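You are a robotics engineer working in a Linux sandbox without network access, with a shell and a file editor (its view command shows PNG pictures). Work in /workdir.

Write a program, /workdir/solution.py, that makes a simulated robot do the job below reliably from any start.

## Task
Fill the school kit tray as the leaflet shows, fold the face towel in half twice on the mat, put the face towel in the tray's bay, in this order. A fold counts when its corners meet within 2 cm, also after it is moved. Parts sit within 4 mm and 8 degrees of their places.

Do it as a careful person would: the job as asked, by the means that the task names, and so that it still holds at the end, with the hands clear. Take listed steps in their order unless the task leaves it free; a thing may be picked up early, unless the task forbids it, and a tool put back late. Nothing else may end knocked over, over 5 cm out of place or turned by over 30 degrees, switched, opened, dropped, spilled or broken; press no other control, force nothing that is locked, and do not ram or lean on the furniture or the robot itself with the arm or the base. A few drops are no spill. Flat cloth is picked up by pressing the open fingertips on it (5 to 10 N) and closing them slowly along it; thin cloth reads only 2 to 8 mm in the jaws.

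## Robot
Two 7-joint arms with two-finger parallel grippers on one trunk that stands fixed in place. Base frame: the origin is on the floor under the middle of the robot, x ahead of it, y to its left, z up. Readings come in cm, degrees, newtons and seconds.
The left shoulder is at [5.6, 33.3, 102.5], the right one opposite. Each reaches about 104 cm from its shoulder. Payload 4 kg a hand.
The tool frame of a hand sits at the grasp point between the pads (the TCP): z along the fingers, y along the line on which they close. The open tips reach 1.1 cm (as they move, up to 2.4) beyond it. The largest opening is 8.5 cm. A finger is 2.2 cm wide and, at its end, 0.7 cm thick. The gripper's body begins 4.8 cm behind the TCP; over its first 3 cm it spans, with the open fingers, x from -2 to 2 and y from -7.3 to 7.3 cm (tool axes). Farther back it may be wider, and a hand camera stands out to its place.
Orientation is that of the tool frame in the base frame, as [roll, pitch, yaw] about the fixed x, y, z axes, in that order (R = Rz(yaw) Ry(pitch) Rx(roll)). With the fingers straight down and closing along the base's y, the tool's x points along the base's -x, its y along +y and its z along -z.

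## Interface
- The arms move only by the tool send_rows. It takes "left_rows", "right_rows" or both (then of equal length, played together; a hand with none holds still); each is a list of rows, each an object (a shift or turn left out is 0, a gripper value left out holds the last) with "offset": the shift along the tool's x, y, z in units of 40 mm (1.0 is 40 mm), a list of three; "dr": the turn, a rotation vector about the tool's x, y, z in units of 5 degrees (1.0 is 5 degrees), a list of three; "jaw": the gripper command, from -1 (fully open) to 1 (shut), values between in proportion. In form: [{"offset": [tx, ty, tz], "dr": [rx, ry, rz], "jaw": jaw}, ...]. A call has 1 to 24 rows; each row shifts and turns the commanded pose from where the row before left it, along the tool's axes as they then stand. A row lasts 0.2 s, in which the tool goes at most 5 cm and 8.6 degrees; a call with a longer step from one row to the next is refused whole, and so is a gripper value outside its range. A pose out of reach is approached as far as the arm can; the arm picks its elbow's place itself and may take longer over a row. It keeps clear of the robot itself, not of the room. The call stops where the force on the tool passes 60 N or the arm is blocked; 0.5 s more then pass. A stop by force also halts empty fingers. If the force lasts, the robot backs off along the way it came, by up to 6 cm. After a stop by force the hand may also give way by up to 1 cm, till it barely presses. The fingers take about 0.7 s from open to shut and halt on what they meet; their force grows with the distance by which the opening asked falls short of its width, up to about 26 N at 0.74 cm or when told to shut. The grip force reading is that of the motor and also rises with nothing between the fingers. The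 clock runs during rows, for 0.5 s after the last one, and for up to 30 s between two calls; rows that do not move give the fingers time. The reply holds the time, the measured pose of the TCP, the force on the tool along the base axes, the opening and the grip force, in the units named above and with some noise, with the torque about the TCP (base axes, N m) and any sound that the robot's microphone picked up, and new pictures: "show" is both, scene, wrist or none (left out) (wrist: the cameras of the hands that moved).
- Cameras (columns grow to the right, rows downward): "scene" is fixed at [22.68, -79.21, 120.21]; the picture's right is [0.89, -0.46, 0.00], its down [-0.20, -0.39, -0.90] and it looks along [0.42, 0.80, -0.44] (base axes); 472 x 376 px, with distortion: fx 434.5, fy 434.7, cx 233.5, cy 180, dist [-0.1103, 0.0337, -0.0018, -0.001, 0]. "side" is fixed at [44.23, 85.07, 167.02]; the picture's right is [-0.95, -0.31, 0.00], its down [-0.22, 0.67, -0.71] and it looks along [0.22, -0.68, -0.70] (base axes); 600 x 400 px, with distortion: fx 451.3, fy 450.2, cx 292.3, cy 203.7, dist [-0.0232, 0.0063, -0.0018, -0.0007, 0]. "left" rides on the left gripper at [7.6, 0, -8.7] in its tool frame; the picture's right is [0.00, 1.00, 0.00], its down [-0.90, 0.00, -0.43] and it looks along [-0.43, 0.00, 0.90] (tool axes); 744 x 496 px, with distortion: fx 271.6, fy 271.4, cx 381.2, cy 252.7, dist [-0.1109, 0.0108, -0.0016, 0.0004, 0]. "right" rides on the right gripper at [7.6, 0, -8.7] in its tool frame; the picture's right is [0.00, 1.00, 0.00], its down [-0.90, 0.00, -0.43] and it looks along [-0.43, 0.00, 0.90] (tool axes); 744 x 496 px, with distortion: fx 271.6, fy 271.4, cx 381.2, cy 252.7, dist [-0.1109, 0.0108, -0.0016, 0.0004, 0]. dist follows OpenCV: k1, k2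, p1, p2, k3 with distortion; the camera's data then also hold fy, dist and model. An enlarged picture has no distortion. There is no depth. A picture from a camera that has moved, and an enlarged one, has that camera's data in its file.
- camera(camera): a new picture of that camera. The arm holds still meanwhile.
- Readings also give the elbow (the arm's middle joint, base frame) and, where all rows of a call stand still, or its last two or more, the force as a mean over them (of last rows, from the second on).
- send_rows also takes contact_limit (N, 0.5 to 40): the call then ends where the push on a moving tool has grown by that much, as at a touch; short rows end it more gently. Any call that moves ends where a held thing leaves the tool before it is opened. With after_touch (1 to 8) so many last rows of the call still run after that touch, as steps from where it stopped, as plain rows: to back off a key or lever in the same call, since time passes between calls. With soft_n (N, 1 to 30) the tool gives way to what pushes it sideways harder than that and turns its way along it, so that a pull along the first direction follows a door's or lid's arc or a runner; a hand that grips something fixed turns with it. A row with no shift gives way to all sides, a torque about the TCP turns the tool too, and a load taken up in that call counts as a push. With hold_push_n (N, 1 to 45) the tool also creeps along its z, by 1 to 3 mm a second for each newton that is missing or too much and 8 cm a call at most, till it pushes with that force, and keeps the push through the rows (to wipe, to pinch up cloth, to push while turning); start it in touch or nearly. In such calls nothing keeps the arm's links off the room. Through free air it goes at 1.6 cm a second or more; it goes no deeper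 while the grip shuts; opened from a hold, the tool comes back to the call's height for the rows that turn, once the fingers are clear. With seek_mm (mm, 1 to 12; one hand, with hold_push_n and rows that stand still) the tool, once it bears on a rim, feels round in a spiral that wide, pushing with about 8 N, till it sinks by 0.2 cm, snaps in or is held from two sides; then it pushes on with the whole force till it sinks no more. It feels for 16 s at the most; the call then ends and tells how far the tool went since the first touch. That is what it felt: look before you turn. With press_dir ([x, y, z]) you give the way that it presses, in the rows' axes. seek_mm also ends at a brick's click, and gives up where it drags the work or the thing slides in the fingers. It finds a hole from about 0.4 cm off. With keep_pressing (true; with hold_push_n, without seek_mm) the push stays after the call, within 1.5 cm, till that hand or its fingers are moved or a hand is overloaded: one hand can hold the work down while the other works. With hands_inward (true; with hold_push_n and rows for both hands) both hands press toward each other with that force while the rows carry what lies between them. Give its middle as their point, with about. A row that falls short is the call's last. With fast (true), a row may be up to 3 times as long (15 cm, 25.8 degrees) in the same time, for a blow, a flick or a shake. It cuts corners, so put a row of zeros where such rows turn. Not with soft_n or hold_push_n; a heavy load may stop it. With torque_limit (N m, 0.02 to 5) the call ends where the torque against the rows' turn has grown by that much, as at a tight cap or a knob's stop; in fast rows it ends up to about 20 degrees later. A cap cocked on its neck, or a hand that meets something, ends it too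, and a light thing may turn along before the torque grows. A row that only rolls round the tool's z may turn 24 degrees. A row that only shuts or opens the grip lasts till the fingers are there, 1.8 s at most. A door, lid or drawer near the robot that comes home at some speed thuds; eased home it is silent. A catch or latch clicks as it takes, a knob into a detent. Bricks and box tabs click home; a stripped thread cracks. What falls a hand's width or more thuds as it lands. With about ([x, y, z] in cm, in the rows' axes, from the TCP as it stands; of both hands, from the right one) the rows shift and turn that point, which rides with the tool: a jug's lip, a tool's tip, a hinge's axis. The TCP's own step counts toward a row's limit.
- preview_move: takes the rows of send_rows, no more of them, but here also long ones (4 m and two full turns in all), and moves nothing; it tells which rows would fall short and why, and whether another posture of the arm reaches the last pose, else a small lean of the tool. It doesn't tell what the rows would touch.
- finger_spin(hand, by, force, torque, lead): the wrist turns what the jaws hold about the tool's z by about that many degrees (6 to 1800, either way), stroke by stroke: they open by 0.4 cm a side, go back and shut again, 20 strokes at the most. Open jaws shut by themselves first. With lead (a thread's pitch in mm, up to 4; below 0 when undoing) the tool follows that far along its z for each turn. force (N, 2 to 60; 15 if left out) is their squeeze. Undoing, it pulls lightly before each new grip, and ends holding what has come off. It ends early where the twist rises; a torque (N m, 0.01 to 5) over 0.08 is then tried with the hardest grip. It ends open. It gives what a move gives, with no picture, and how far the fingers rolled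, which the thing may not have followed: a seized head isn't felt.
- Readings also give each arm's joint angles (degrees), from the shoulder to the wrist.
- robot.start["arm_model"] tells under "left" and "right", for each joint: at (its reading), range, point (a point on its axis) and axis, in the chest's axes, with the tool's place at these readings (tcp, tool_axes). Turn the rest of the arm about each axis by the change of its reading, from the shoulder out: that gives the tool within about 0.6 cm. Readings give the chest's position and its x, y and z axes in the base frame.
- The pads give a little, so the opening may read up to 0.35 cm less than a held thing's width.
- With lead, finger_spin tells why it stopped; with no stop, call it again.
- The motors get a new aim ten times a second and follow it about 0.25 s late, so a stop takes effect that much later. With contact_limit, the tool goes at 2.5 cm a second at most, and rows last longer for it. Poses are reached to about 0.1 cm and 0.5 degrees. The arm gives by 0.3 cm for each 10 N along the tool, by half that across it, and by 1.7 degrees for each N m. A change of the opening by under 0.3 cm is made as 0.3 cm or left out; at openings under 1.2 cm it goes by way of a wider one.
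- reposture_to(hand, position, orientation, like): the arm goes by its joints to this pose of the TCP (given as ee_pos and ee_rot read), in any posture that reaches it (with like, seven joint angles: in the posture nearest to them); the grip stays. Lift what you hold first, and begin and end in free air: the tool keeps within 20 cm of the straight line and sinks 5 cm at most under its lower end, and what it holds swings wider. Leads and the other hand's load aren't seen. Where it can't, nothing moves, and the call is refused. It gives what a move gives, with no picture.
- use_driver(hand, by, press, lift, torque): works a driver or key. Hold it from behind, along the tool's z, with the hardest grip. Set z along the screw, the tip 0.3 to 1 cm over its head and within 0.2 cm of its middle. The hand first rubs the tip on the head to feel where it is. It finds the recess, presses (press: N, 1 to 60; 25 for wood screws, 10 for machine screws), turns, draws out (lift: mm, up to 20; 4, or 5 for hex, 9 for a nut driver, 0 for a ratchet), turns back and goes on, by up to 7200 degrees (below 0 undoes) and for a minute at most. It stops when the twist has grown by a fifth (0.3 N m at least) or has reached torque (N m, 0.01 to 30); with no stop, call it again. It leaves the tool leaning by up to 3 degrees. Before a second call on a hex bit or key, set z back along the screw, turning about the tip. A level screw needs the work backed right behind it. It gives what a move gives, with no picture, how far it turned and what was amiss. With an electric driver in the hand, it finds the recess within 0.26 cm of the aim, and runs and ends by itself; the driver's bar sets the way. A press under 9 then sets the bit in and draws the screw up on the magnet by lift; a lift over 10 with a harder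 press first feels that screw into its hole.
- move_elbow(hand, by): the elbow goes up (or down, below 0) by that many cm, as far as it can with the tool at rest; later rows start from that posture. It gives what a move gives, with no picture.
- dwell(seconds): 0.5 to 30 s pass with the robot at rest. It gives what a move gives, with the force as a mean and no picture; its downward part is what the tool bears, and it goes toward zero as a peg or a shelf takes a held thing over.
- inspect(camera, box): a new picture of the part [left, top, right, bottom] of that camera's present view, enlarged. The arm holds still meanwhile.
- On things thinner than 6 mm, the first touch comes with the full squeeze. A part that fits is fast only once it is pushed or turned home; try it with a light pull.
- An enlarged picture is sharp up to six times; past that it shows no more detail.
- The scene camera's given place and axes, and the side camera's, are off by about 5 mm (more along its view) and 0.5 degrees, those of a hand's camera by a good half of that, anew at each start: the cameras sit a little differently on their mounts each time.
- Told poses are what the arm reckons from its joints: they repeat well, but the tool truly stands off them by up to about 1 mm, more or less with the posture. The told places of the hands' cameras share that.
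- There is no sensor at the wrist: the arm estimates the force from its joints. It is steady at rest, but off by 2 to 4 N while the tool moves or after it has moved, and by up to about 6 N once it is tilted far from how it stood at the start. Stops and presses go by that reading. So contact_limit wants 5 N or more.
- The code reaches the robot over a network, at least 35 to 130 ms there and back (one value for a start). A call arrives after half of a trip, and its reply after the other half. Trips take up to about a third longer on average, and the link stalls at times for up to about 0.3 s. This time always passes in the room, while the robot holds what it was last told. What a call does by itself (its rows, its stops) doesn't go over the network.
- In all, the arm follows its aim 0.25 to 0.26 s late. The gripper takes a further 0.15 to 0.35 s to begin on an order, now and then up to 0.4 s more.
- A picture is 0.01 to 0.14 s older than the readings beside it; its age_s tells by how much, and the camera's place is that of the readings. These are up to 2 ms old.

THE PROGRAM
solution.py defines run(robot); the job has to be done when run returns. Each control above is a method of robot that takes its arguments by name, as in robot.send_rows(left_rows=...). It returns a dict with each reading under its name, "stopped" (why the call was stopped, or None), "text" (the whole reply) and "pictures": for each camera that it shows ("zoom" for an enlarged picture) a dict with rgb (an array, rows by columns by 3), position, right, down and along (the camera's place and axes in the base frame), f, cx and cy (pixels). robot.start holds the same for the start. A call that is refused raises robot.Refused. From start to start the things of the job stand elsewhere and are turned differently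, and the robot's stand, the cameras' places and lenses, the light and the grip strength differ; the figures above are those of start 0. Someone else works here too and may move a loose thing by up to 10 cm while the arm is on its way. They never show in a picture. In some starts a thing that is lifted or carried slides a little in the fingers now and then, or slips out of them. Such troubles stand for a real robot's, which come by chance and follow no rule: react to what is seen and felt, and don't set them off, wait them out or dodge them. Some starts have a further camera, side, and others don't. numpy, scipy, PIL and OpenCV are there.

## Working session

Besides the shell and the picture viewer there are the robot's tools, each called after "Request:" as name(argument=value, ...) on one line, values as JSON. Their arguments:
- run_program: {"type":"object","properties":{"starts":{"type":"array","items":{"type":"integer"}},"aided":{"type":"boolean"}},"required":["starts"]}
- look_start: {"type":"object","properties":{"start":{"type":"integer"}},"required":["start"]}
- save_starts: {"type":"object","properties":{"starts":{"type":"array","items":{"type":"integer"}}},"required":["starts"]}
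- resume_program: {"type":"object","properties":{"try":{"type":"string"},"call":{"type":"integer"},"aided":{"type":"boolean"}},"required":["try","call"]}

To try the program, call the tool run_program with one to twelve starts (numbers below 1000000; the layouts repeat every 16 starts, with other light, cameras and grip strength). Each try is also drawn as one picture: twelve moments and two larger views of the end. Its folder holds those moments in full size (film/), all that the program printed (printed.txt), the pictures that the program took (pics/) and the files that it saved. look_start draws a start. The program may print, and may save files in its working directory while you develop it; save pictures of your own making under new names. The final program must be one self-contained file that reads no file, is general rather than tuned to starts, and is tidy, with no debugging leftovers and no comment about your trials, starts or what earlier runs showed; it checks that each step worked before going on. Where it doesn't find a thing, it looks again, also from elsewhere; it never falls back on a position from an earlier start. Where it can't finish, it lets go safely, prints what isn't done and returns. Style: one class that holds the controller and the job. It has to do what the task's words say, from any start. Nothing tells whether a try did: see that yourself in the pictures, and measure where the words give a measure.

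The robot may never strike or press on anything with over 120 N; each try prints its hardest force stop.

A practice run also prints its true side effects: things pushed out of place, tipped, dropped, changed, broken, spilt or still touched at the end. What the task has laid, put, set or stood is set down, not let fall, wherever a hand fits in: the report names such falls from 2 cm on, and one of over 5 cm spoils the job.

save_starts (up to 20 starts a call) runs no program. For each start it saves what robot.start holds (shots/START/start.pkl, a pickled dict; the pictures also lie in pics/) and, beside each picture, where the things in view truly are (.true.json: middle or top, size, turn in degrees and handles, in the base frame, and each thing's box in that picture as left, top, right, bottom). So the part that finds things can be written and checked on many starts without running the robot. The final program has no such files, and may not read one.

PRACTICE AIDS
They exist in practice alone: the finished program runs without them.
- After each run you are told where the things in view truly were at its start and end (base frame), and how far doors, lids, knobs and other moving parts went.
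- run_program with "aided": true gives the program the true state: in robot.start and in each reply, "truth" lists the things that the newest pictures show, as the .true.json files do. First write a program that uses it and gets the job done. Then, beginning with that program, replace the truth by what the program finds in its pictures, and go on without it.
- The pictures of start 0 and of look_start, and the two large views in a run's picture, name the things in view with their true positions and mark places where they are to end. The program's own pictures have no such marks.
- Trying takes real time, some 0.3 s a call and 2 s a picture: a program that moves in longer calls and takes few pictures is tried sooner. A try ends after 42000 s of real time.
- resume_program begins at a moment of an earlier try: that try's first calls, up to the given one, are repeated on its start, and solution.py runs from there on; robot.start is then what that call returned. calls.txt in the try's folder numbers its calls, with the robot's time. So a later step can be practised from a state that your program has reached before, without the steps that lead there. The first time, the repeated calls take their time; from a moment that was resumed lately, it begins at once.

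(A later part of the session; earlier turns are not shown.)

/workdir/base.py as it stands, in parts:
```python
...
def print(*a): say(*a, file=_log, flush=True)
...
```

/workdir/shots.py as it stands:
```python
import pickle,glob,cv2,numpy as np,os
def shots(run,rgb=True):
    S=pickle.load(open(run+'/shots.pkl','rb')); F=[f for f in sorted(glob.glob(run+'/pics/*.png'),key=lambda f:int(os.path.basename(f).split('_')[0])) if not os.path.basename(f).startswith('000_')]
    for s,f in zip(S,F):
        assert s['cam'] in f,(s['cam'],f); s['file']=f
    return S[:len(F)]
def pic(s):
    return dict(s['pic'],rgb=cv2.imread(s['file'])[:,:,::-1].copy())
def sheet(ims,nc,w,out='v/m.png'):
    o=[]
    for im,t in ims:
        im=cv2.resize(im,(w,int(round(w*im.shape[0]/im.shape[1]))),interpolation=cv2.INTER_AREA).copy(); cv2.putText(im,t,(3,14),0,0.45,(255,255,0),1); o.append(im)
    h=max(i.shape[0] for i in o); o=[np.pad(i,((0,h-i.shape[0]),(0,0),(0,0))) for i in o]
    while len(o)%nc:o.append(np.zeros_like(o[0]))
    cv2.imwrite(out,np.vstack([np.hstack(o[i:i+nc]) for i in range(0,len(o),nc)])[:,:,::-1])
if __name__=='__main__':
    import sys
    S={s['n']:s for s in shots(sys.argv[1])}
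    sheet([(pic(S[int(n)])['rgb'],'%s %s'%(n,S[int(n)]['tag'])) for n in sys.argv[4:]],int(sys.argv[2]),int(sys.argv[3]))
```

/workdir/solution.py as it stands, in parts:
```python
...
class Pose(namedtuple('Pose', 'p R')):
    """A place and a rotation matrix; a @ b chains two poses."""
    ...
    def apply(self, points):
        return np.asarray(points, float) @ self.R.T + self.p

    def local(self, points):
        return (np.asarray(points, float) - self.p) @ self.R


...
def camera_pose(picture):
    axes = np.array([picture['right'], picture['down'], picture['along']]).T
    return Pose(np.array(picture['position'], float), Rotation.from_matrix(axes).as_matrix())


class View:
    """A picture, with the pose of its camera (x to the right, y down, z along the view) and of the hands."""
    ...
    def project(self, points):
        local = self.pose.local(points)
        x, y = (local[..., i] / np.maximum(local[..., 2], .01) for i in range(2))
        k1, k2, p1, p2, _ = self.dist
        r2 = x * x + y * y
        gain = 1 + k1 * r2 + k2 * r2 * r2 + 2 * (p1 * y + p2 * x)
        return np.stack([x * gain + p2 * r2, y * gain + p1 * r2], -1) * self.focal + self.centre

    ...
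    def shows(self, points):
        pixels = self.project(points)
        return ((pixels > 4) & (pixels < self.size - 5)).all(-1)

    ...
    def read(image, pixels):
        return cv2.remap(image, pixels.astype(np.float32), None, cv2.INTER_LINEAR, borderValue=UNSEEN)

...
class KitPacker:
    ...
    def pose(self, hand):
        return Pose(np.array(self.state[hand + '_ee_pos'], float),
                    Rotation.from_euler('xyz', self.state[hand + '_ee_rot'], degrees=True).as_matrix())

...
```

```bash
cd /workdir; cat src/dev2.py; ls runs | tail -40; cat > tcol.py <<'EOF'
import sys,glob
src=open('solution.py').read().split('\nimport pickle, time, builtins')[0]; exec(src)
from shots import *
# table share per start & camera, from wide pictures
def share_of(rgb):
    image = cv2.GaussianBlur(rgb.astype(np.float32), (0, 0), .8) + 1
    light = image @ np.ones(3, np.float32)
    return (image[..., 0] + 1j * image[..., 2]) / light, light
seen={}
for d in sorted(glob.glob('runs/0[234]*_start*')):
    st=int(d.split('start')[1])
    if st in seen: continue
    try: S=shots(d)
    except Exception as e: continue
    if len(S)<2: continue
    seen[st]=1
    out=[]
    for s in S[:2]:
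        if s['cam']=='zoom': continue
        p=pic(s); sh,li=share_of(p['rgb'])
        m=(li>400)&(np.abs(sh-(.375+.27j))<.07)
        H,xe,ye=np.histogram2d(sh[m].real,sh[m].imag,bins=[np.arange(.3,.46,.002),np.arange(.19,.35,.002)])
        H=ndimage.gaussian_filter(H,1); i,j=np.unravel_index(H.argmax(),H.shape)
        c=complex(xe[i]+.001,ye[j]+.001); mm=m&(np.abs(sh-c)<.01)
        out.append('%s %.3f %.3f d=%.3f L%d n%d'%(s['cam'][0],c.real,c.imag,abs(c-(.375+.27j)),np.median(li[mm]),mm.sum()))
    print(st,' | '.join(out))
EOF
python tcol.py
```

```text
    def tp(self, part):
        t = self.known.get(TRUE[part])
        return t and (np.array(t['centre']), t['tilt'], t['yaw'])
    def cmp(self, part, pose):
        t = self.tp(part)
        return '%s %s' % (part.name, txt(pose)) + (' | centre err %s true tilt %s yaw %s' % (pose.apply(part.size[2] / 2 * UP) - t[0], t[1], t[2]) if t else '')
    def step(self, name, *a):
        self.tag = name; log('==', name, *a, 'real %.0f' % (time.time() - self.t0))
    def set_tray(self, pose):
        super().set_tray(pose); b = self.known.get("tray's bay")
        log('   tray', txt(self.tray), *(('err', self.tray.apply(BAY)[:2] - b['top'][:2], '%.1f' % wrap(heading(self.tray.R[:, 0]) - b['yaw'] - 90, 180)) if b else ()))
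    def calibrate(self, hand):
        self.step('calibrate'); old = self.mount[hand]; super().calibrate(hand); d = old.inverse() @ self.mount[hand]
        log('   mount', hand, d.p, Rotation.from_matrix(d.R).as_rotvec(degrees=True))
    def find_loose_parts(self):
        self.step('survey'); super().find_loose_parts()
        for p in self.places: log('   found', self.cmp(p, self.places[p]))
    def examine(self, part, point):
        self.step('examine', part.name, point); r = super().examine(part, point)
        log('   examined', r and self.cmp(part, self.places[part])); return r
    def unwind(self, hand): self.step('unwind'); print('[unwind]', end=' '); super().unwind(hand)
    def locate(self, part, *a):
        r = super().locate(part, *a); log('   locate', part.name, '%.2f' % r[0], r[1] and txt(r[1])); return r
    def shift_tray(self, goal): self.step('shift'); super().shift_tray(goal)
    def take(self, part, leg): self.step('take ' + part.name); super().take(part, leg)
    def insert(self, hand, likeness): self.step('insert'); super().insert(hand, likeness)
    def pass_on(self, *a): self.step('pass'); super().pass_on(*a)
    def stand_down(self, *a): self.step('stand down'); super().stand_down(*a)
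    def check_seat(self, part, hand):
        self.step('check seat')
        try: super().check_seat(part, hand)
        finally: log('RESULT', self.cmp(part, self.seat(part)))
    def measure_held(self, hand, at_tray):
        part, old = self.held[hand]; r = super().measure_held(hand, at_tray); new = self.held[hand][1]
        d = old.tool.inverse() @ new.tool
        log('   HELD', self.cmp(part, self.pose(hand) @ new.tool.inverse()), 'change', d.p, Rotation.from_matrix(d.R).as_rotvec(degrees=True)); return r
    def recover(self, troubles):
        if troubles: self.step('recover', troubles[-1]); print('[%d: %s]' % (len(self.seated), troubles[-1]), end=' ')
        super().recover(troubles)
    def mark(self, tag, hand=None):
        if hand: self.tag = tag; self.call('camera', camera=hand)
        t = self.known.get('face towel')
        if not t: return
        C = np.array(t['own_corners']); sp = norm(C[:, None, :2] - C[None, :, :2]).max()
        log('TOWEL', tag, C.tolist(), t['top_z'], t['lies_open'], 'spread %.1f' % sp); self.marks[tag] = C; return sp
    marks = {}
    def peek(self, tag, point):
        pic = self.robot.start['pictures']['scene']; c = View(pic, camera_pose(pic), []).project(point); self.tag = tag
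        c = np.clip(c, [62, 50], [409, 325])
        self.call('inspect', camera='scene', box=[int(x) for x in np.r_[c - [62, 50], c + [62, 50]]]); self.mark(tag)
    def pinch(self, spots, layers):
        try: super().pinch(spots, layers)
        finally: log('PINCH', [self.width(h) for h in spots]); self.peek('pinched%d' % layers, list(spots.values())[-1].p)
    def release(self, width):
        self.peek('down%d' % len(self.on_cloth), self.pose(self.on_cloth[-1]).p); super().release(width)
    def check_layers(self, layers):
        log('CLAMP' if layers == 4 else 'LAYERS', *[self.width(h) for h in self.on_cloth])
        if layers == 4: self.peek('clamped', self.pose(self.on_cloth[0]).p)
        super().check_layers(layers)
    def sweep(self, hand, poses, step, **k):
        if step == .5: self.peek('laid', self.pose(hand).p)
        if len(poses) == len(LAYING) - 1 and self.on_cloth:
            super().sweep(hand, poses[:2], step, **k); self.peek('hanging', self.pose(hand).p - 10 * UP); poses = poses[2:]
        super().sweep(hand, poses, step, **k)
    def see_towel(self, around, height, size, state):
        self.step('see towel'); r = super().see_towel(around, height, size, state); log('   cloth', txt(r[2]), np.ptp(r[2].local(r[1]), axis=0)[:2]); self.mark('seen%.1f' % height); return r
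    def see_corner(self, hand, frame, x, y, expected, height, tol):
        self.tag = 'corner'; r = super().see_corner(hand, frame, x, y, expected, height, tol); t = self.known.get('face towel')
        if t:
            d = (r - np.array(t['own_corners'])) @ frame.R; log('   CORNER', hand, x, y, 'vs expected', (r - expected) @ frame.R, 'vs truth', *[(i, d[i, :2]) for i in range(4) if norm(d[i, :2]) < 4])
        return r
    def plan_stowing(self, edge):
        r = super().plan_stowing(edge); log('STOW', r[0], self.bench.local(r[1].p), r[2][2], heading(r[3].R[:, 0] @ self.tray.R)); return r
    def overhang(self, cloth, corner, spot):
        r = super().overhang(cloth, corner, spot); log('SLID', spot.local(r.p)); return r
    def put_towel_down(self):
        import sys, traceback
        if self.tag != 'end': log('TROUBLE', getattr(self, 'last', None)); print('[towel: %s]' % getattr(self, 'last', None), end=' ')
        super().put_towel_down()
    def clear_up(self): self.step('end'); super().clear_up()
    def check_bay(self):
        try: super().check_bay()
        finally:
            t = self.known.get('face towel'); log('INBAY', t and self.tray.local(t['centre']) - BAY); self.peek('final', self.tray.p)
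def _noted(name):
    def f(self, *a):
        try: return getattr(KitPacker, name)(self, *a)
        except Failed as e:
            import traceback; self.last = e; log(traceback.format_exc()); raise
    setattr(Logged, name, f)
for _n in ('first_fold', 'second_fold', 'stow', 'put_in', 'fill_tray'): _noted(_n)
P = {}
_fit = fit
def fit(shape, pose, frame, spread, views, others):
    t = time.process_time(); r = _fit(shape, pose, frame, spread, views, others); d = frame.inverse() @ r[0] @ pose.inverse() @ frame
    if len(views) < 3 and spread[0] != .5: log('      fit support %.2f' % r[1], d.p, Rotation.from_matrix(d.R).as_rotvec(degrees=True), '%.1fs' % (time.process_time() - t))
    return r
036_start51
036_start52
036_start61
037_start21
037_start34
037_start35
037_start36
037_start39
037_start41
037_start42
037_start45
037_start46
037_start51
037_start52
037_start61
038_start200
038_start201
038_start202
038_start203
038_start204
038_start205
038_start206
038_start207
038_start208
038_start209
038_start210
038_start214
039_start202
040_start216
040_start218
040_start219
040_start220
040_start222
040_start224
040_start225
040_start226
040_start227
040_start228
040_start229
040_start231
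18 l 0.335 0.317 d=0.062 L681 n30635 | r 0.359 0.283 d=0.021 L520 n13551
19 l 0.357 0.281 d=0.021 L573 n75405 | r 0.355 0.281 d=0.023 L579 n52815
20 l 0.371 0.273 d=0.005 L452 n62005 | r 0.377 0.267 d=0.004 L575 n35464
21 l 0.369 0.277 d=0.009 L574 n68912 | r 0.389 0.273 d=0.014 L442 n33678
23 l 0.355 0.303 d=0.039 L637 n30943 | r 0.381 0.273 d=0.007 L426 n44793
25 l 0.359 0.275 d=0.017 L522 n46774 | r 0.367 0.283 d=0.015 L534 n20467
26 l 0.367 0.271 d=0.008 L571 n72850 | r 0.377 0.265 d=0.005 L514 n40466
29 l 0.361 0.277 d=0.016 L474 n67729 | r 0.359 0.281 d=0.019 L515 n34827
34 l 0.425 0.303 d=0.060 L524 n28382 | r 0.357 0.295 d=0.031 L431 n28920
35 l 0.371 0.273 d=0.005 L542 n75282 | r 0.369 0.273 d=0.007 L511 n44845
36 l 0.365 0.277 d=0.012 L501 n66955 | r 0.421 0.299 d=0.054 L527 n22798
39 l 0.375 0.263 d=0.007 L510 n39084 | r 0.351 0.299 d=0.038 L435 n27916
41 l 0.375 0.269 d=0.001 L508 n50242 | r 0.377 0.273 d=0.004 L443 n67174
42 l 0.379 0.263 d=0.008 L498 n73664 | r 0.371 0.271 d=0.004 L604 n49805
45 l 0.381 0.259 d=0.013 L479 n68018 | r 0.369 0.271 d=0.006 L560 n33493
46 l 0.373 0.269 d=0.002 L555 n67934 | r 0.417 0.299 d=0.051 L431 n21656
47 l 0.365 0.273 d=0.010 L505 n71760 | r 0.369 0.273 d=0.007 L509 n35419
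51 l 0.373 0.267 d=0.004 L439 n64381 | r 0.369 0.273 d=0.007 L479 n42180
52 l 0.381 0.265 d=0.008 L449 n53511 | r 0.385 0.261 d=0.013 L575 n33468
61 l 0.369 0.273 d=0.007 L507 n70537 | r 0.347 0.315 d=0.053 L446 n30191
200 l 0.379 0.265 d=0.006 L520 n69138 | r 0.355 0.311 d=0.046 L522 n30523
201 l 0.361 0.279 d=0.017 L509 n50363 | r 0.357 0.293 d=0.029 L439 n47926
202 l 0.363 0.275 d=0.013 L489 n73100 | r 0.353 0.285 d=0.027 L525 n41182
203 l 0.375 0.271 d=0.001 L542 n70325 | r 0.373 0.275 d=0.005 L624 n30596
204 l 0.371 0.273 d=0.005 L623 n72578 | r 0.367 0.277 d=0.011 L633 n47456
205 l 0.371 0.275 d=0.006 L555 n71366 | r 0.375 0.271 d=0.001 L512 n30656
206 l 0.357 0.281 d=0.021 L565 n70365 | r 0.371 0.273 d=0.005 L607 n30372
207 l 0.369 0.271 d=0.006 L497 n72591 | r 0.375 0.269 d=0.001 L531 n36211
208 l 0.361 0.281 d=0.018 L520 n72507 | r 0.375 0.263 d=0.007 L532 n33340
209 l 0.357 0.277 d=0.019 L477 n66578 | r 0.429 0.291 d=0.058 L537 n26347
210 l 0.335 0.325 d=0.068 L706 n27863 | r 0.393 0.269 d=0.018 L417 n27532
214 l 0.369 0.269 d=0.006 L443 n40747 | r 0.357 0.285 d=0.023 L435 n49438
216 l 0.383 0.265 d=0.009 L535 n72485 | r 0.349 0.315 d=0.052 L532 n37075
218 l 0.363 0.275 d=0.013 L558 n73800 | r 0.363 0.277 d=0.014 L509 n42358
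219 l 0.371 0.265 d=0.006 L464 n66383 | r 0.405 0.243 d=0.040 L452 n35083
220 l 0.365 0.277 d=0.012 L554 n72546 | r 0.375 0.265 d=0.005 L531 n39957
222 l 0.367 0.277 d=0.011 L589 n72012 | r 0.397 0.317 d=0.052 L602 n22514
224 l 0.357 0.283 d=0.022 L576 n76418 | r 0.341 0.325 d=0.065 L538 n35046
225 l 0.377 0.269 d=0.002 L556 n72874 | r 0.371 0.273 d=0.005 L570 n34126
226 l 0.409 0.317 d=0.058 L478 n26441 | r 0.403 0.311 d=0.050 L479 n11275
227 l 0.373 0.271 d=0.002 L499 n73494 | r 0.369 0.271 d=0.006 L559 n45555
228 l 0.367 0.273 d=0.009 L485 n67714 | r 0.351 0.317 d=0.053 L482 n37832
229 l 0.367 0.275 d=0.009 L588 n71874 | r 0.369 0.279 d=0.011 L545 n47917
231 l 0.375 0.265 d=0.005 L504 n42403 | r 0.361 0.303 d=0.036 L445 n13306
```

```bash
cd /workdir; grep -n "picture" runs/040_start219/log.txt | awk -F: '{print $2}' | tail -22 | tr '\n' ';'; python - <<'EOF'
from shots import *
S=shots('runs/040_start219')
print([ (s['n'],s['cam'],s['tag']) for s in S[:6]])
ims=[(pic(s)['rgb'],'%s %s'%(s['n'],s['tag'])) for s in S[:2]]+[(pic(s)['rgb'],'%s %s'%(s['n'],s['tag'])) for s in S if s['n']>370 and s['cam']!='zoom'][:4]
sheet(ims,3,560)
EOF
```

```text
327 picture zoom insert;329 picture zoom insert;335 picture zoom check seat;337 picture zoom check seat;341 picture zoom shift;349 picture zoom shift;353 picture left see towel;357 picture left corner;359 picture right corner;363 picture zoom pinched1;367 picture left corner;369 picture right corner;371 picture zoom down2;378 picture right see towel;381 picture right corner;384 picture right corner;388 picture zoom pinched2;392 picture right corner;394 picture zoom down1;400 picture left see towel;403 picture left see towel;407 picture right see towel;[(4, 'left', ''), (6, 'right', ''), (10, 'zoom', 'calibrate'), (14, 'zoom',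 'calibrate'), (16, 'zoom', 'calibrate'), (19, 'left', 'survey')]
```

View /workdir/v/m.png

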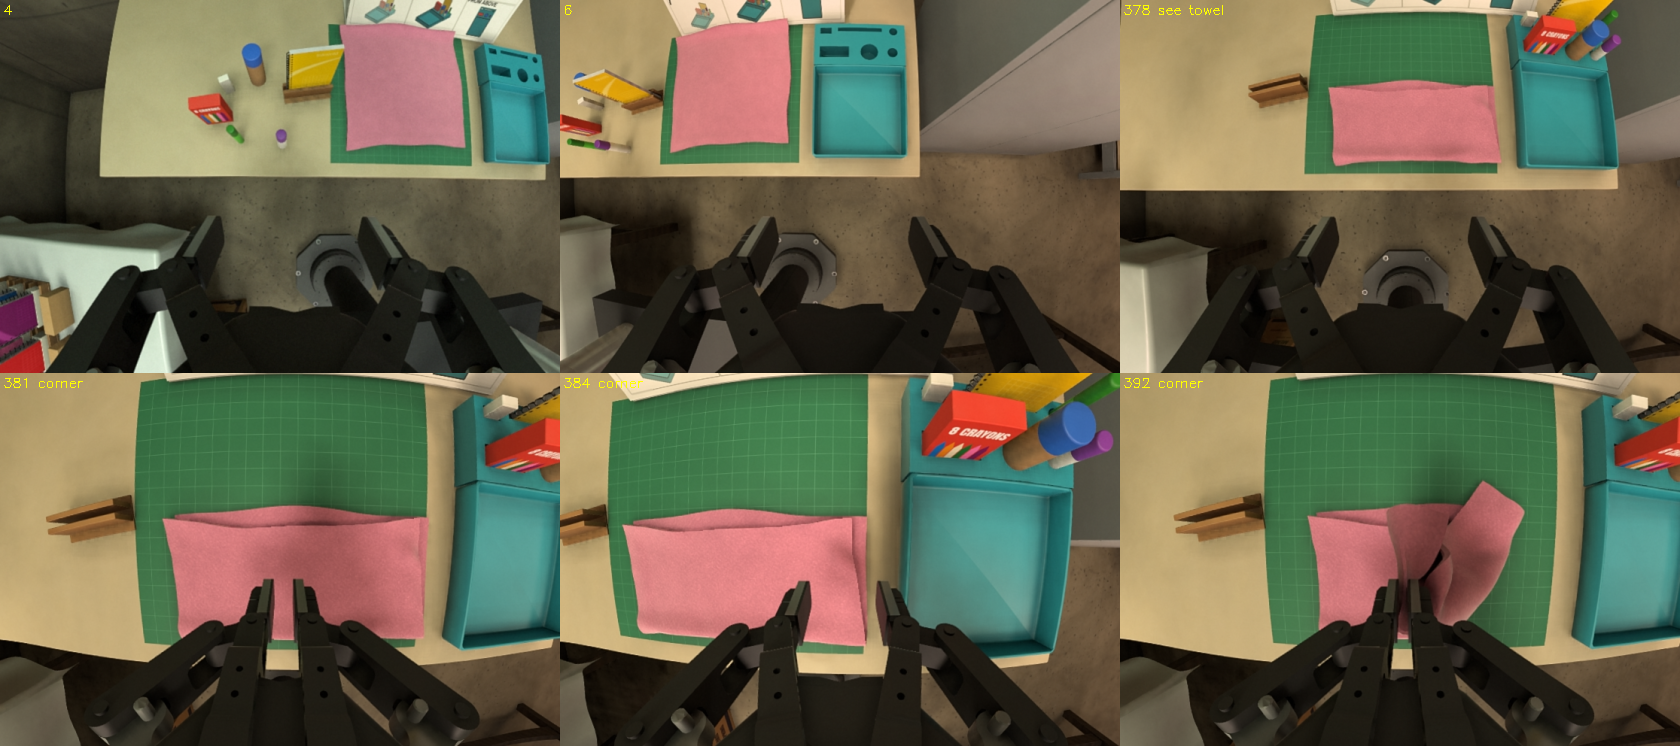

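```bash
cd /workdir; cat > tcol.py <<'EOF'
import sys,glob,pickle
src=open('solution.py').read().split('\nimport pickle, time, builtins')[0]; exec(src)
from shots import *
def share_of(rgb):
    image = cv2.GaussianBlur(rgb.astype(np.float32), (0, 0), .8) + 1
    light = image @ np.ones(3, np.float32)
    return (image[..., 0] + 1j * image[..., 2]) / light, light, image
seen={}; D={}
for d in sorted(glob.glob('runs/0[34]*_start*'))[::-1]:
    st=int(d.split('start')[1])
    if st in seen: continue
    try: S=shots(d)
    except Exception as e: continue
    if len(S)<8: continue
    seen[st]=1
    bench=Pose(*[s['tray'] for s in S if s['tray']][0])
    pts=bench.apply([(u,v,0) for u in np.arange(-18,14,1.) for v in np.arange(-11,95,1.) if not(u>-17 and 12<v<51) and not (v<11 and u>-16)])
    res={'left':[],'right':[]}
    for s in S:
        if s['cam']=='zoom': continue
        p=pic(s); v=View(p,camera_pose(p),[]); sh,li,im=share_of(p['rgb'])
        ok=v.shows(pts)&(v.pose.local(pts)[:,2]>5)
        if ok.sum()<60: continue
        px=v.project(pts[ok]).astype(int); c=sh[px[:,1],px[:,0]]; l=li[px[:,1],px[:,0]]
        k=(l>300)&(np.abs(c-(.375+.27j))<.06)
        if k.sum()<50: continue
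        res[s['cam']].append((np.median(c[k].real),np.median(c[k].imag),np.median(l[k])))
    print(st,*['| %s n%d mean %s sd %s'%(h[0],len(r),np.round(np.mean(r,0),3).tolist(),np.round(np.std(r,0),3).tolist()) for h,r in res.items() if r])
EOF
python tcol.py
```

```text
231 | l n15 mean [0.375, 0.26600000262260437, 493.95599365234375] sd [0.0010000000474974513, 0.0010000000474974513, 29.702999114990234] | r n4 mean [0.3869999945163727, 0.25699999928474426, 592.2059936523438] sd [0.0010000000474974513, 0.0, 21.6560001373291]
229 | l n19 mean [0.367000013589859, 0.2759999930858612, 616.427001953125] sd [0.0, 0.0, 25.64900016784668] | r n7 mean [0.3659999966621399, 0.2800000011920929, 604.0440063476562] sd [0.0020000000949949026, 0.003000000026077032, 20.145000457763672]
228 | l n15 mean [0.367000013589859, 0.27300000190734863, 501.4419860839844] sd [0.0, 0.0, 34.965999603271484] | r n11 mean [0.38499999046325684, 0.2630000114440918, 540.864013671875] sd [0.0020000000949949026, 0.003000000026077032, 36.35100173950195]
227 | l n9 mean [0.3720000088214874, 0.2709999978542328, 509.12200927734375] sd [0.0010000000474974513, 0.0010000000474974513, 47.0880012512207] | r n15 mean [0.367000013589859, 0.2750000059604645, 582.3989868164062] sd [0.0020000000949949026, 0.003000000026077032, 23.354000091552734]
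226 | l n18 mean [0.35499998927116394, 0.28700000047683716, 487.60101318359375] sd [0.0010000000474974513, 0.0010000000474974513, 36.858001708984375] | r n3 mean [0.367000013589859, 0.27900001406669617, 493.9110107421875] sd [0.0010000000474974513, 0.0, 29.31800079345703]
225 | l n8 mean [0.37700000405311584, 0.27000001072883606, 515.4329833984375] sd [0.0010000000474974513, 0.0010000000474974513, 28.70199966430664] | r n18 mean [0.36899998784065247, 0.2759999930858612, 542.1740112304688] sd [0.0020000000949949026, 0.0020000000949949026, 43.41699981689453]
224 | l n13 mean [0.3580000102519989, 0.28299999237060547, 583.2739868164062] sd [0.0010000000474974513, 0.0010000000474974513, 37.224998474121094] | r n12 mean [0.3709999918937683, 0.27399998903274536, 643.39599609375] sd [0.003000000026077032, 0.004999999888241291, 42.97800064086914]
222 | l n17 mean [0.3659999966621399, 0.2770000100135803, 604.5130004882812] sd [0.0010000000474974513, 0.0010000000474974513, 21.15399932861328] | r n8 mean [0.35899999737739563, 0.2849999964237213, 622.9340209960938] sd [0.0020000000949949026, 0.004000000189989805, 50.75199890136719]
220 | l n14 mean [0.36399999260902405, 0.2759999930858612, 514.7550048828125] sd [0.0010000000474974513, 0.0010000000474974513, 37.37200164794922] | r n12 mean [0.37400001287460327, 0.2669999897480011, 528.7520141601562] sd [0.0010000000474974513, 0.0010000000474974513, 28.739999771118164]
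219 | l n13 mean [0.36899998784065247, 0.2669999897480011, 470.35101318359375] sd [0.0010000000474974513, 0.0010000000474974513, 30.738000869750977] | r n13 mean [0.4020000100135803, 0.24699999392032623, 489.8179931640625] sd [0.0010000000474974513, 0.0020000000949949026, 25.260000228881836]
218 | l n9 mean [0.3630000054836273, 0.2759999930858612, 542.1430053710938] sd [0.0010000000474974513, 0.0010000000474974513, 20.076000213623047] | r n17 mean [0.3630000054836273, 0.27900001406669617, 533.2319946289062] sd [0.0010000000474974513, 0.0010000000474974513, 37.66899871826172]
216 | l n12 mean [0.382999986410141, 0.26499998569488525, 530.0889892578125] sd [0.0010000000474974513, 0.0010000000474974513, 37.09299850463867] | r n13 mean [0.3700000047683716, 0.27399998903274536, 659.677978515625] sd [0.007000000216066837, 0.006000000052154064, 38.45800018310547]
214 | l n20 mean [0.367000013589859, 0.2720000147819519, 480.74200439453125] sd [0.0010000000474974513, 0.0020000000949949026, 34.29999923706055] | r n4 mean [0.34700000286102295, 0.29100000858306885, 657.4609985351562] sd [0.0010000000474974513, 0.0010000000474974513, 24.89699935913086]
210 | l n21 mean [0.36500000953674316, 0.2759999930858612, 544.447021484375] sd [0.0010000000474974513, 0.0020000000949949026, 54.20100021362305] | r n8 mean [0.36899998784065247, 0.2709999978542328, 547.093017578125] sd [0.003000000026077032, 0.004000000189989805, 45.24300003051758]
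209 | l n8 mean [0.3580000102519989, 0.2759999930858612, 490.4729919433594] sd [0.0010000000474974513, 0.0010000000474974513, 21.0310001373291] | r n23 mean [0.38100001215934753, 0.25999999046325684, 532.5260009765625] sd [0.0020000000949949026, 0.003000000026077032, 21.018999099731445]
208 | l n14 mean [0.3619999885559082, 0.27900001406669617, 495.02301025390625] sd [0.0010000000474974513, 0.0010000000474974513, 29.334999084472656] | r n12 mean [0.37400001287460327, 0.26600000262260437, 558.9429931640625] sd [0.0020000000949949026, 0.003000000026077032, 32.04999923706055]
207 | l n15 mean [0.36899998784065247, 0.2709999978542328, 488.2049865722656] sd [0.0010000000474974513, 0.0010000000474974513, 36.16600036621094] | r n12 mean [0.37299999594688416, 0.2709999978542328, 531.39599609375] sd [0.0010000000474974513, 0.0020000000949949026, 24.156999588012695]
206 | l n17 mean [0.3580000102519989, 0.2800000011920929, 546.9749755859375] sd [0.0010000000474974513, 0.0010000000474974513, 27.701000213623047] | r n8 mean [0.3720000088214874, 0.2709999978542328, 596.531982421875] sd [0.0020000000949949026, 0.003000000026077032, 54.37200164794922]
205 | l n19 mean [0.3709999918937683, 0.27399998903274536, 562.4520263671875] sd [0.0010000000474974513, 0.0, 29.4950008392334] | r n7 mean [0.3720000088214874, 0.2759999930858612, 551.0089721679688] sd [0.0020000000949949026, 0.003000000026077032, 18.832000732421875]
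204 | l n17 mean [0.3709999918937683, 0.27300000190734863, 599.4829711914062] sd [0.0010000000474974513, 0.0010000000474974513, 49.0620002746582] | r n23 mean [0.36500000953674316, 0.2800000011920929, 621.426025390625] sd [0.0010000000474974513, 0.0020000000949949026, 43.801998138427734]
203 | l n14 mean [0.37400001287460327, 0.2720000147819519, 536.322021484375] sd [0.0010000000474974513, 0.0010000000474974513, 34.270999908447266] | r n13 mean [0.3709999918937683, 0.27799999713897705, 615.8980102539062] sd [0.004000000189989805, 0.004000000189989805, 49.58100128173828]
202 | l n9 mean [0.3619999885559082, 0.2759999930858612, 481.7130126953125] sd [0.0010000000474974513, 0.0010000000474974513, 28.673999786376953] | r n17 mean [0.35199999809265137, 0.28700000047683716, 528.06298828125] sd [0.0010000000474974513, 0.003000000026077032, 33.76900100708008]
201 | l n21 mean [0.35899999737739563, 0.28200000524520874, 535.614990234375] sd [0.0020000000949949026, 0.0020000000949949026, 38.349998474121094] | r n4 mean [0.35899999737739563, 0.28299999237060547, 672.0419921875] sd [0.0010000000474974513, 0.0010000000474974513, 15.383000373840332]
200 | l n10 mean [0.3790000081062317, 0.26600000262260437, 495.4169921875] sd [0.0010000000474974513, 0.0010000000474974513, 15.130000114440918] | r n18 mean [0.37400001287460327, 0.2709999978542328, 595.8060302734375] sd [0.0010000000474974513, 0.0010000000474974513, 27.069000244140625]
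61 | l n10 mean [0.36899998784065247, 0.2720000147819519, 511.7430114746094] sd [0.0010000000474974513, 0.0010000000474974513, 26.225000381469727] | r n4 mean [0.3840000033378601, 0.25999999046325684, 503.4700012207031] sd [0.0010000000474974513, 0.0020000000949949026, 27.833999633789062]
52 | l n6 mean [0.38199999928474426, 0.2639999985694885, 432.25] sd [0.0010000000474974513, 0.0010000000474974513, 29.937000274658203] | r n3 mean [0.38600000739097595, 0.2619999945163727, 545.125] sd [0.0010000000474974513, 0.0010000000474974513, 48.82400131225586]
51 | l n3 mean [0.37400001287460327, 0.26600000262260437, 427.6600036621094] sd [0.0020000000949949026, 0.003000000026077032, 32.34299850463867] | r n11 mean [0.36800000071525574, 0.27300000190734863, 461.9809875488281] sd [0.0010000000474974513, 0.0020000000949949026, 33.07500076293945]
46 | l n10 mean [0.37599998712539673, 0.26600000262260437, 524.052978515625] sd [0.0010000000474974513, 0.0020000000949949026, 28.091999053955078] | r n4 mean [0.36800000071525574, 0.27300000190734863, 446.34698486328125] sd [0.003000000026077032, 0.004999999888241291, 30.1299991607666]
45 | l n10 mean [0.38199999928474426, 0.2590000033378601, 507.1449890136719] sd [0.0010000000474974513, 0.0010000000474974513, 33.974998474121094] | r n5 mean [0.3659999966621399, 0.2759999930858612, 549.2230224609375] sd [0.0020000000949949026, 0.003000000026077032, 70.66100311279297]
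42 | l n3 mean [0.3799999952316284, 0.2619999945163727, 465.0090026855469] sd [0.0010000000474974513, 0.0010000000474974513, 33.12699890136719] | r n11 mean [0.3720000088214874, 0.2709999978542328, 552.5670166015625] sd [0.0010000000474974513, 0.0010000000474974513, 46.303001403808594]
41 | l n10 mean [0.3720000088214874, 0.2720000147819519, 541.9639892578125] sd [0.0020000000949949026, 0.003000000026077032, 47.53900146484375] | r n4 mean [0.36800000071525574, 0.27300000190734863, 629.3839721679688] sd [0.003000000026077032, 0.003000000026077032, 54.20600128173828]
39 | l n11 mean [0.3709999918937683, 0.26899999380111694, 534.6640014648438] sd [0.003000000026077032, 0.004000000189989805, 54.0620002746582] | r n4 mean [0.35499998927116394, 0.2849999964237213, 582.7050170898438] sd [0.0, 0.0010000000474974513, 28.625]
36 | l n6 mean [0.3659999966621399, 0.2750000059604645, 460.3219909667969] sd [0.0010000000474974513, 0.0010000000474974513, 28.42799949645996] | r n6 mean [0.36899998784065247, 0.2720000147819519, 554.9500122070312] sd [0.0020000000949949026, 0.003000000026077032, 32.374000549316406]
35 | l n4 mean [0.37299999594688416, 0.2709999978542328, 510.4280090332031] sd [0.0020000000949949026, 0.0020000000949949026, 48.237998962402344] | r n10 mean [0.36899998784065247, 0.2750000059604645, 543.77197265625] sd [0.0010000000474974513, 0.0010000000474974513, 18.190000534057617]
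34 | l n11 mean [0.36800000071525574, 0.2770000100135803, 560.031982421875] sd [0.003000000026077032, 0.004000000189989805, 66.54499816894531] | r n4 mean [0.3569999933242798, 0.2879999876022339, 671.239013671875] sd [0.003000000026077032, 0.004000000189989805, 33.04600143432617]
21 | l n10 mean [0.3700000047683716, 0.2759999930858612, 559.9979858398438] sd [0.0010000000474974513, 0.0010000000474974513, 35.55799865722656] | r n4 mean [0.36899998784065247, 0.2800000011920929, 595.7830200195312] sd [0.0010000000474974513, 0.003000000026077032, 39.68899917602539]
47 | l n3 mean [0.36500000953674316, 0.27300000190734863, 503.885009765625] sd [0.0, 0.0010000000474974513, 35.595001220703125] | r n2 mean [0.367000013589859, 0.2759999930858612, 502.3710021972656] sd [0.0020000000949949026, 0.0020000000949949026, 41.29600143432617]
```

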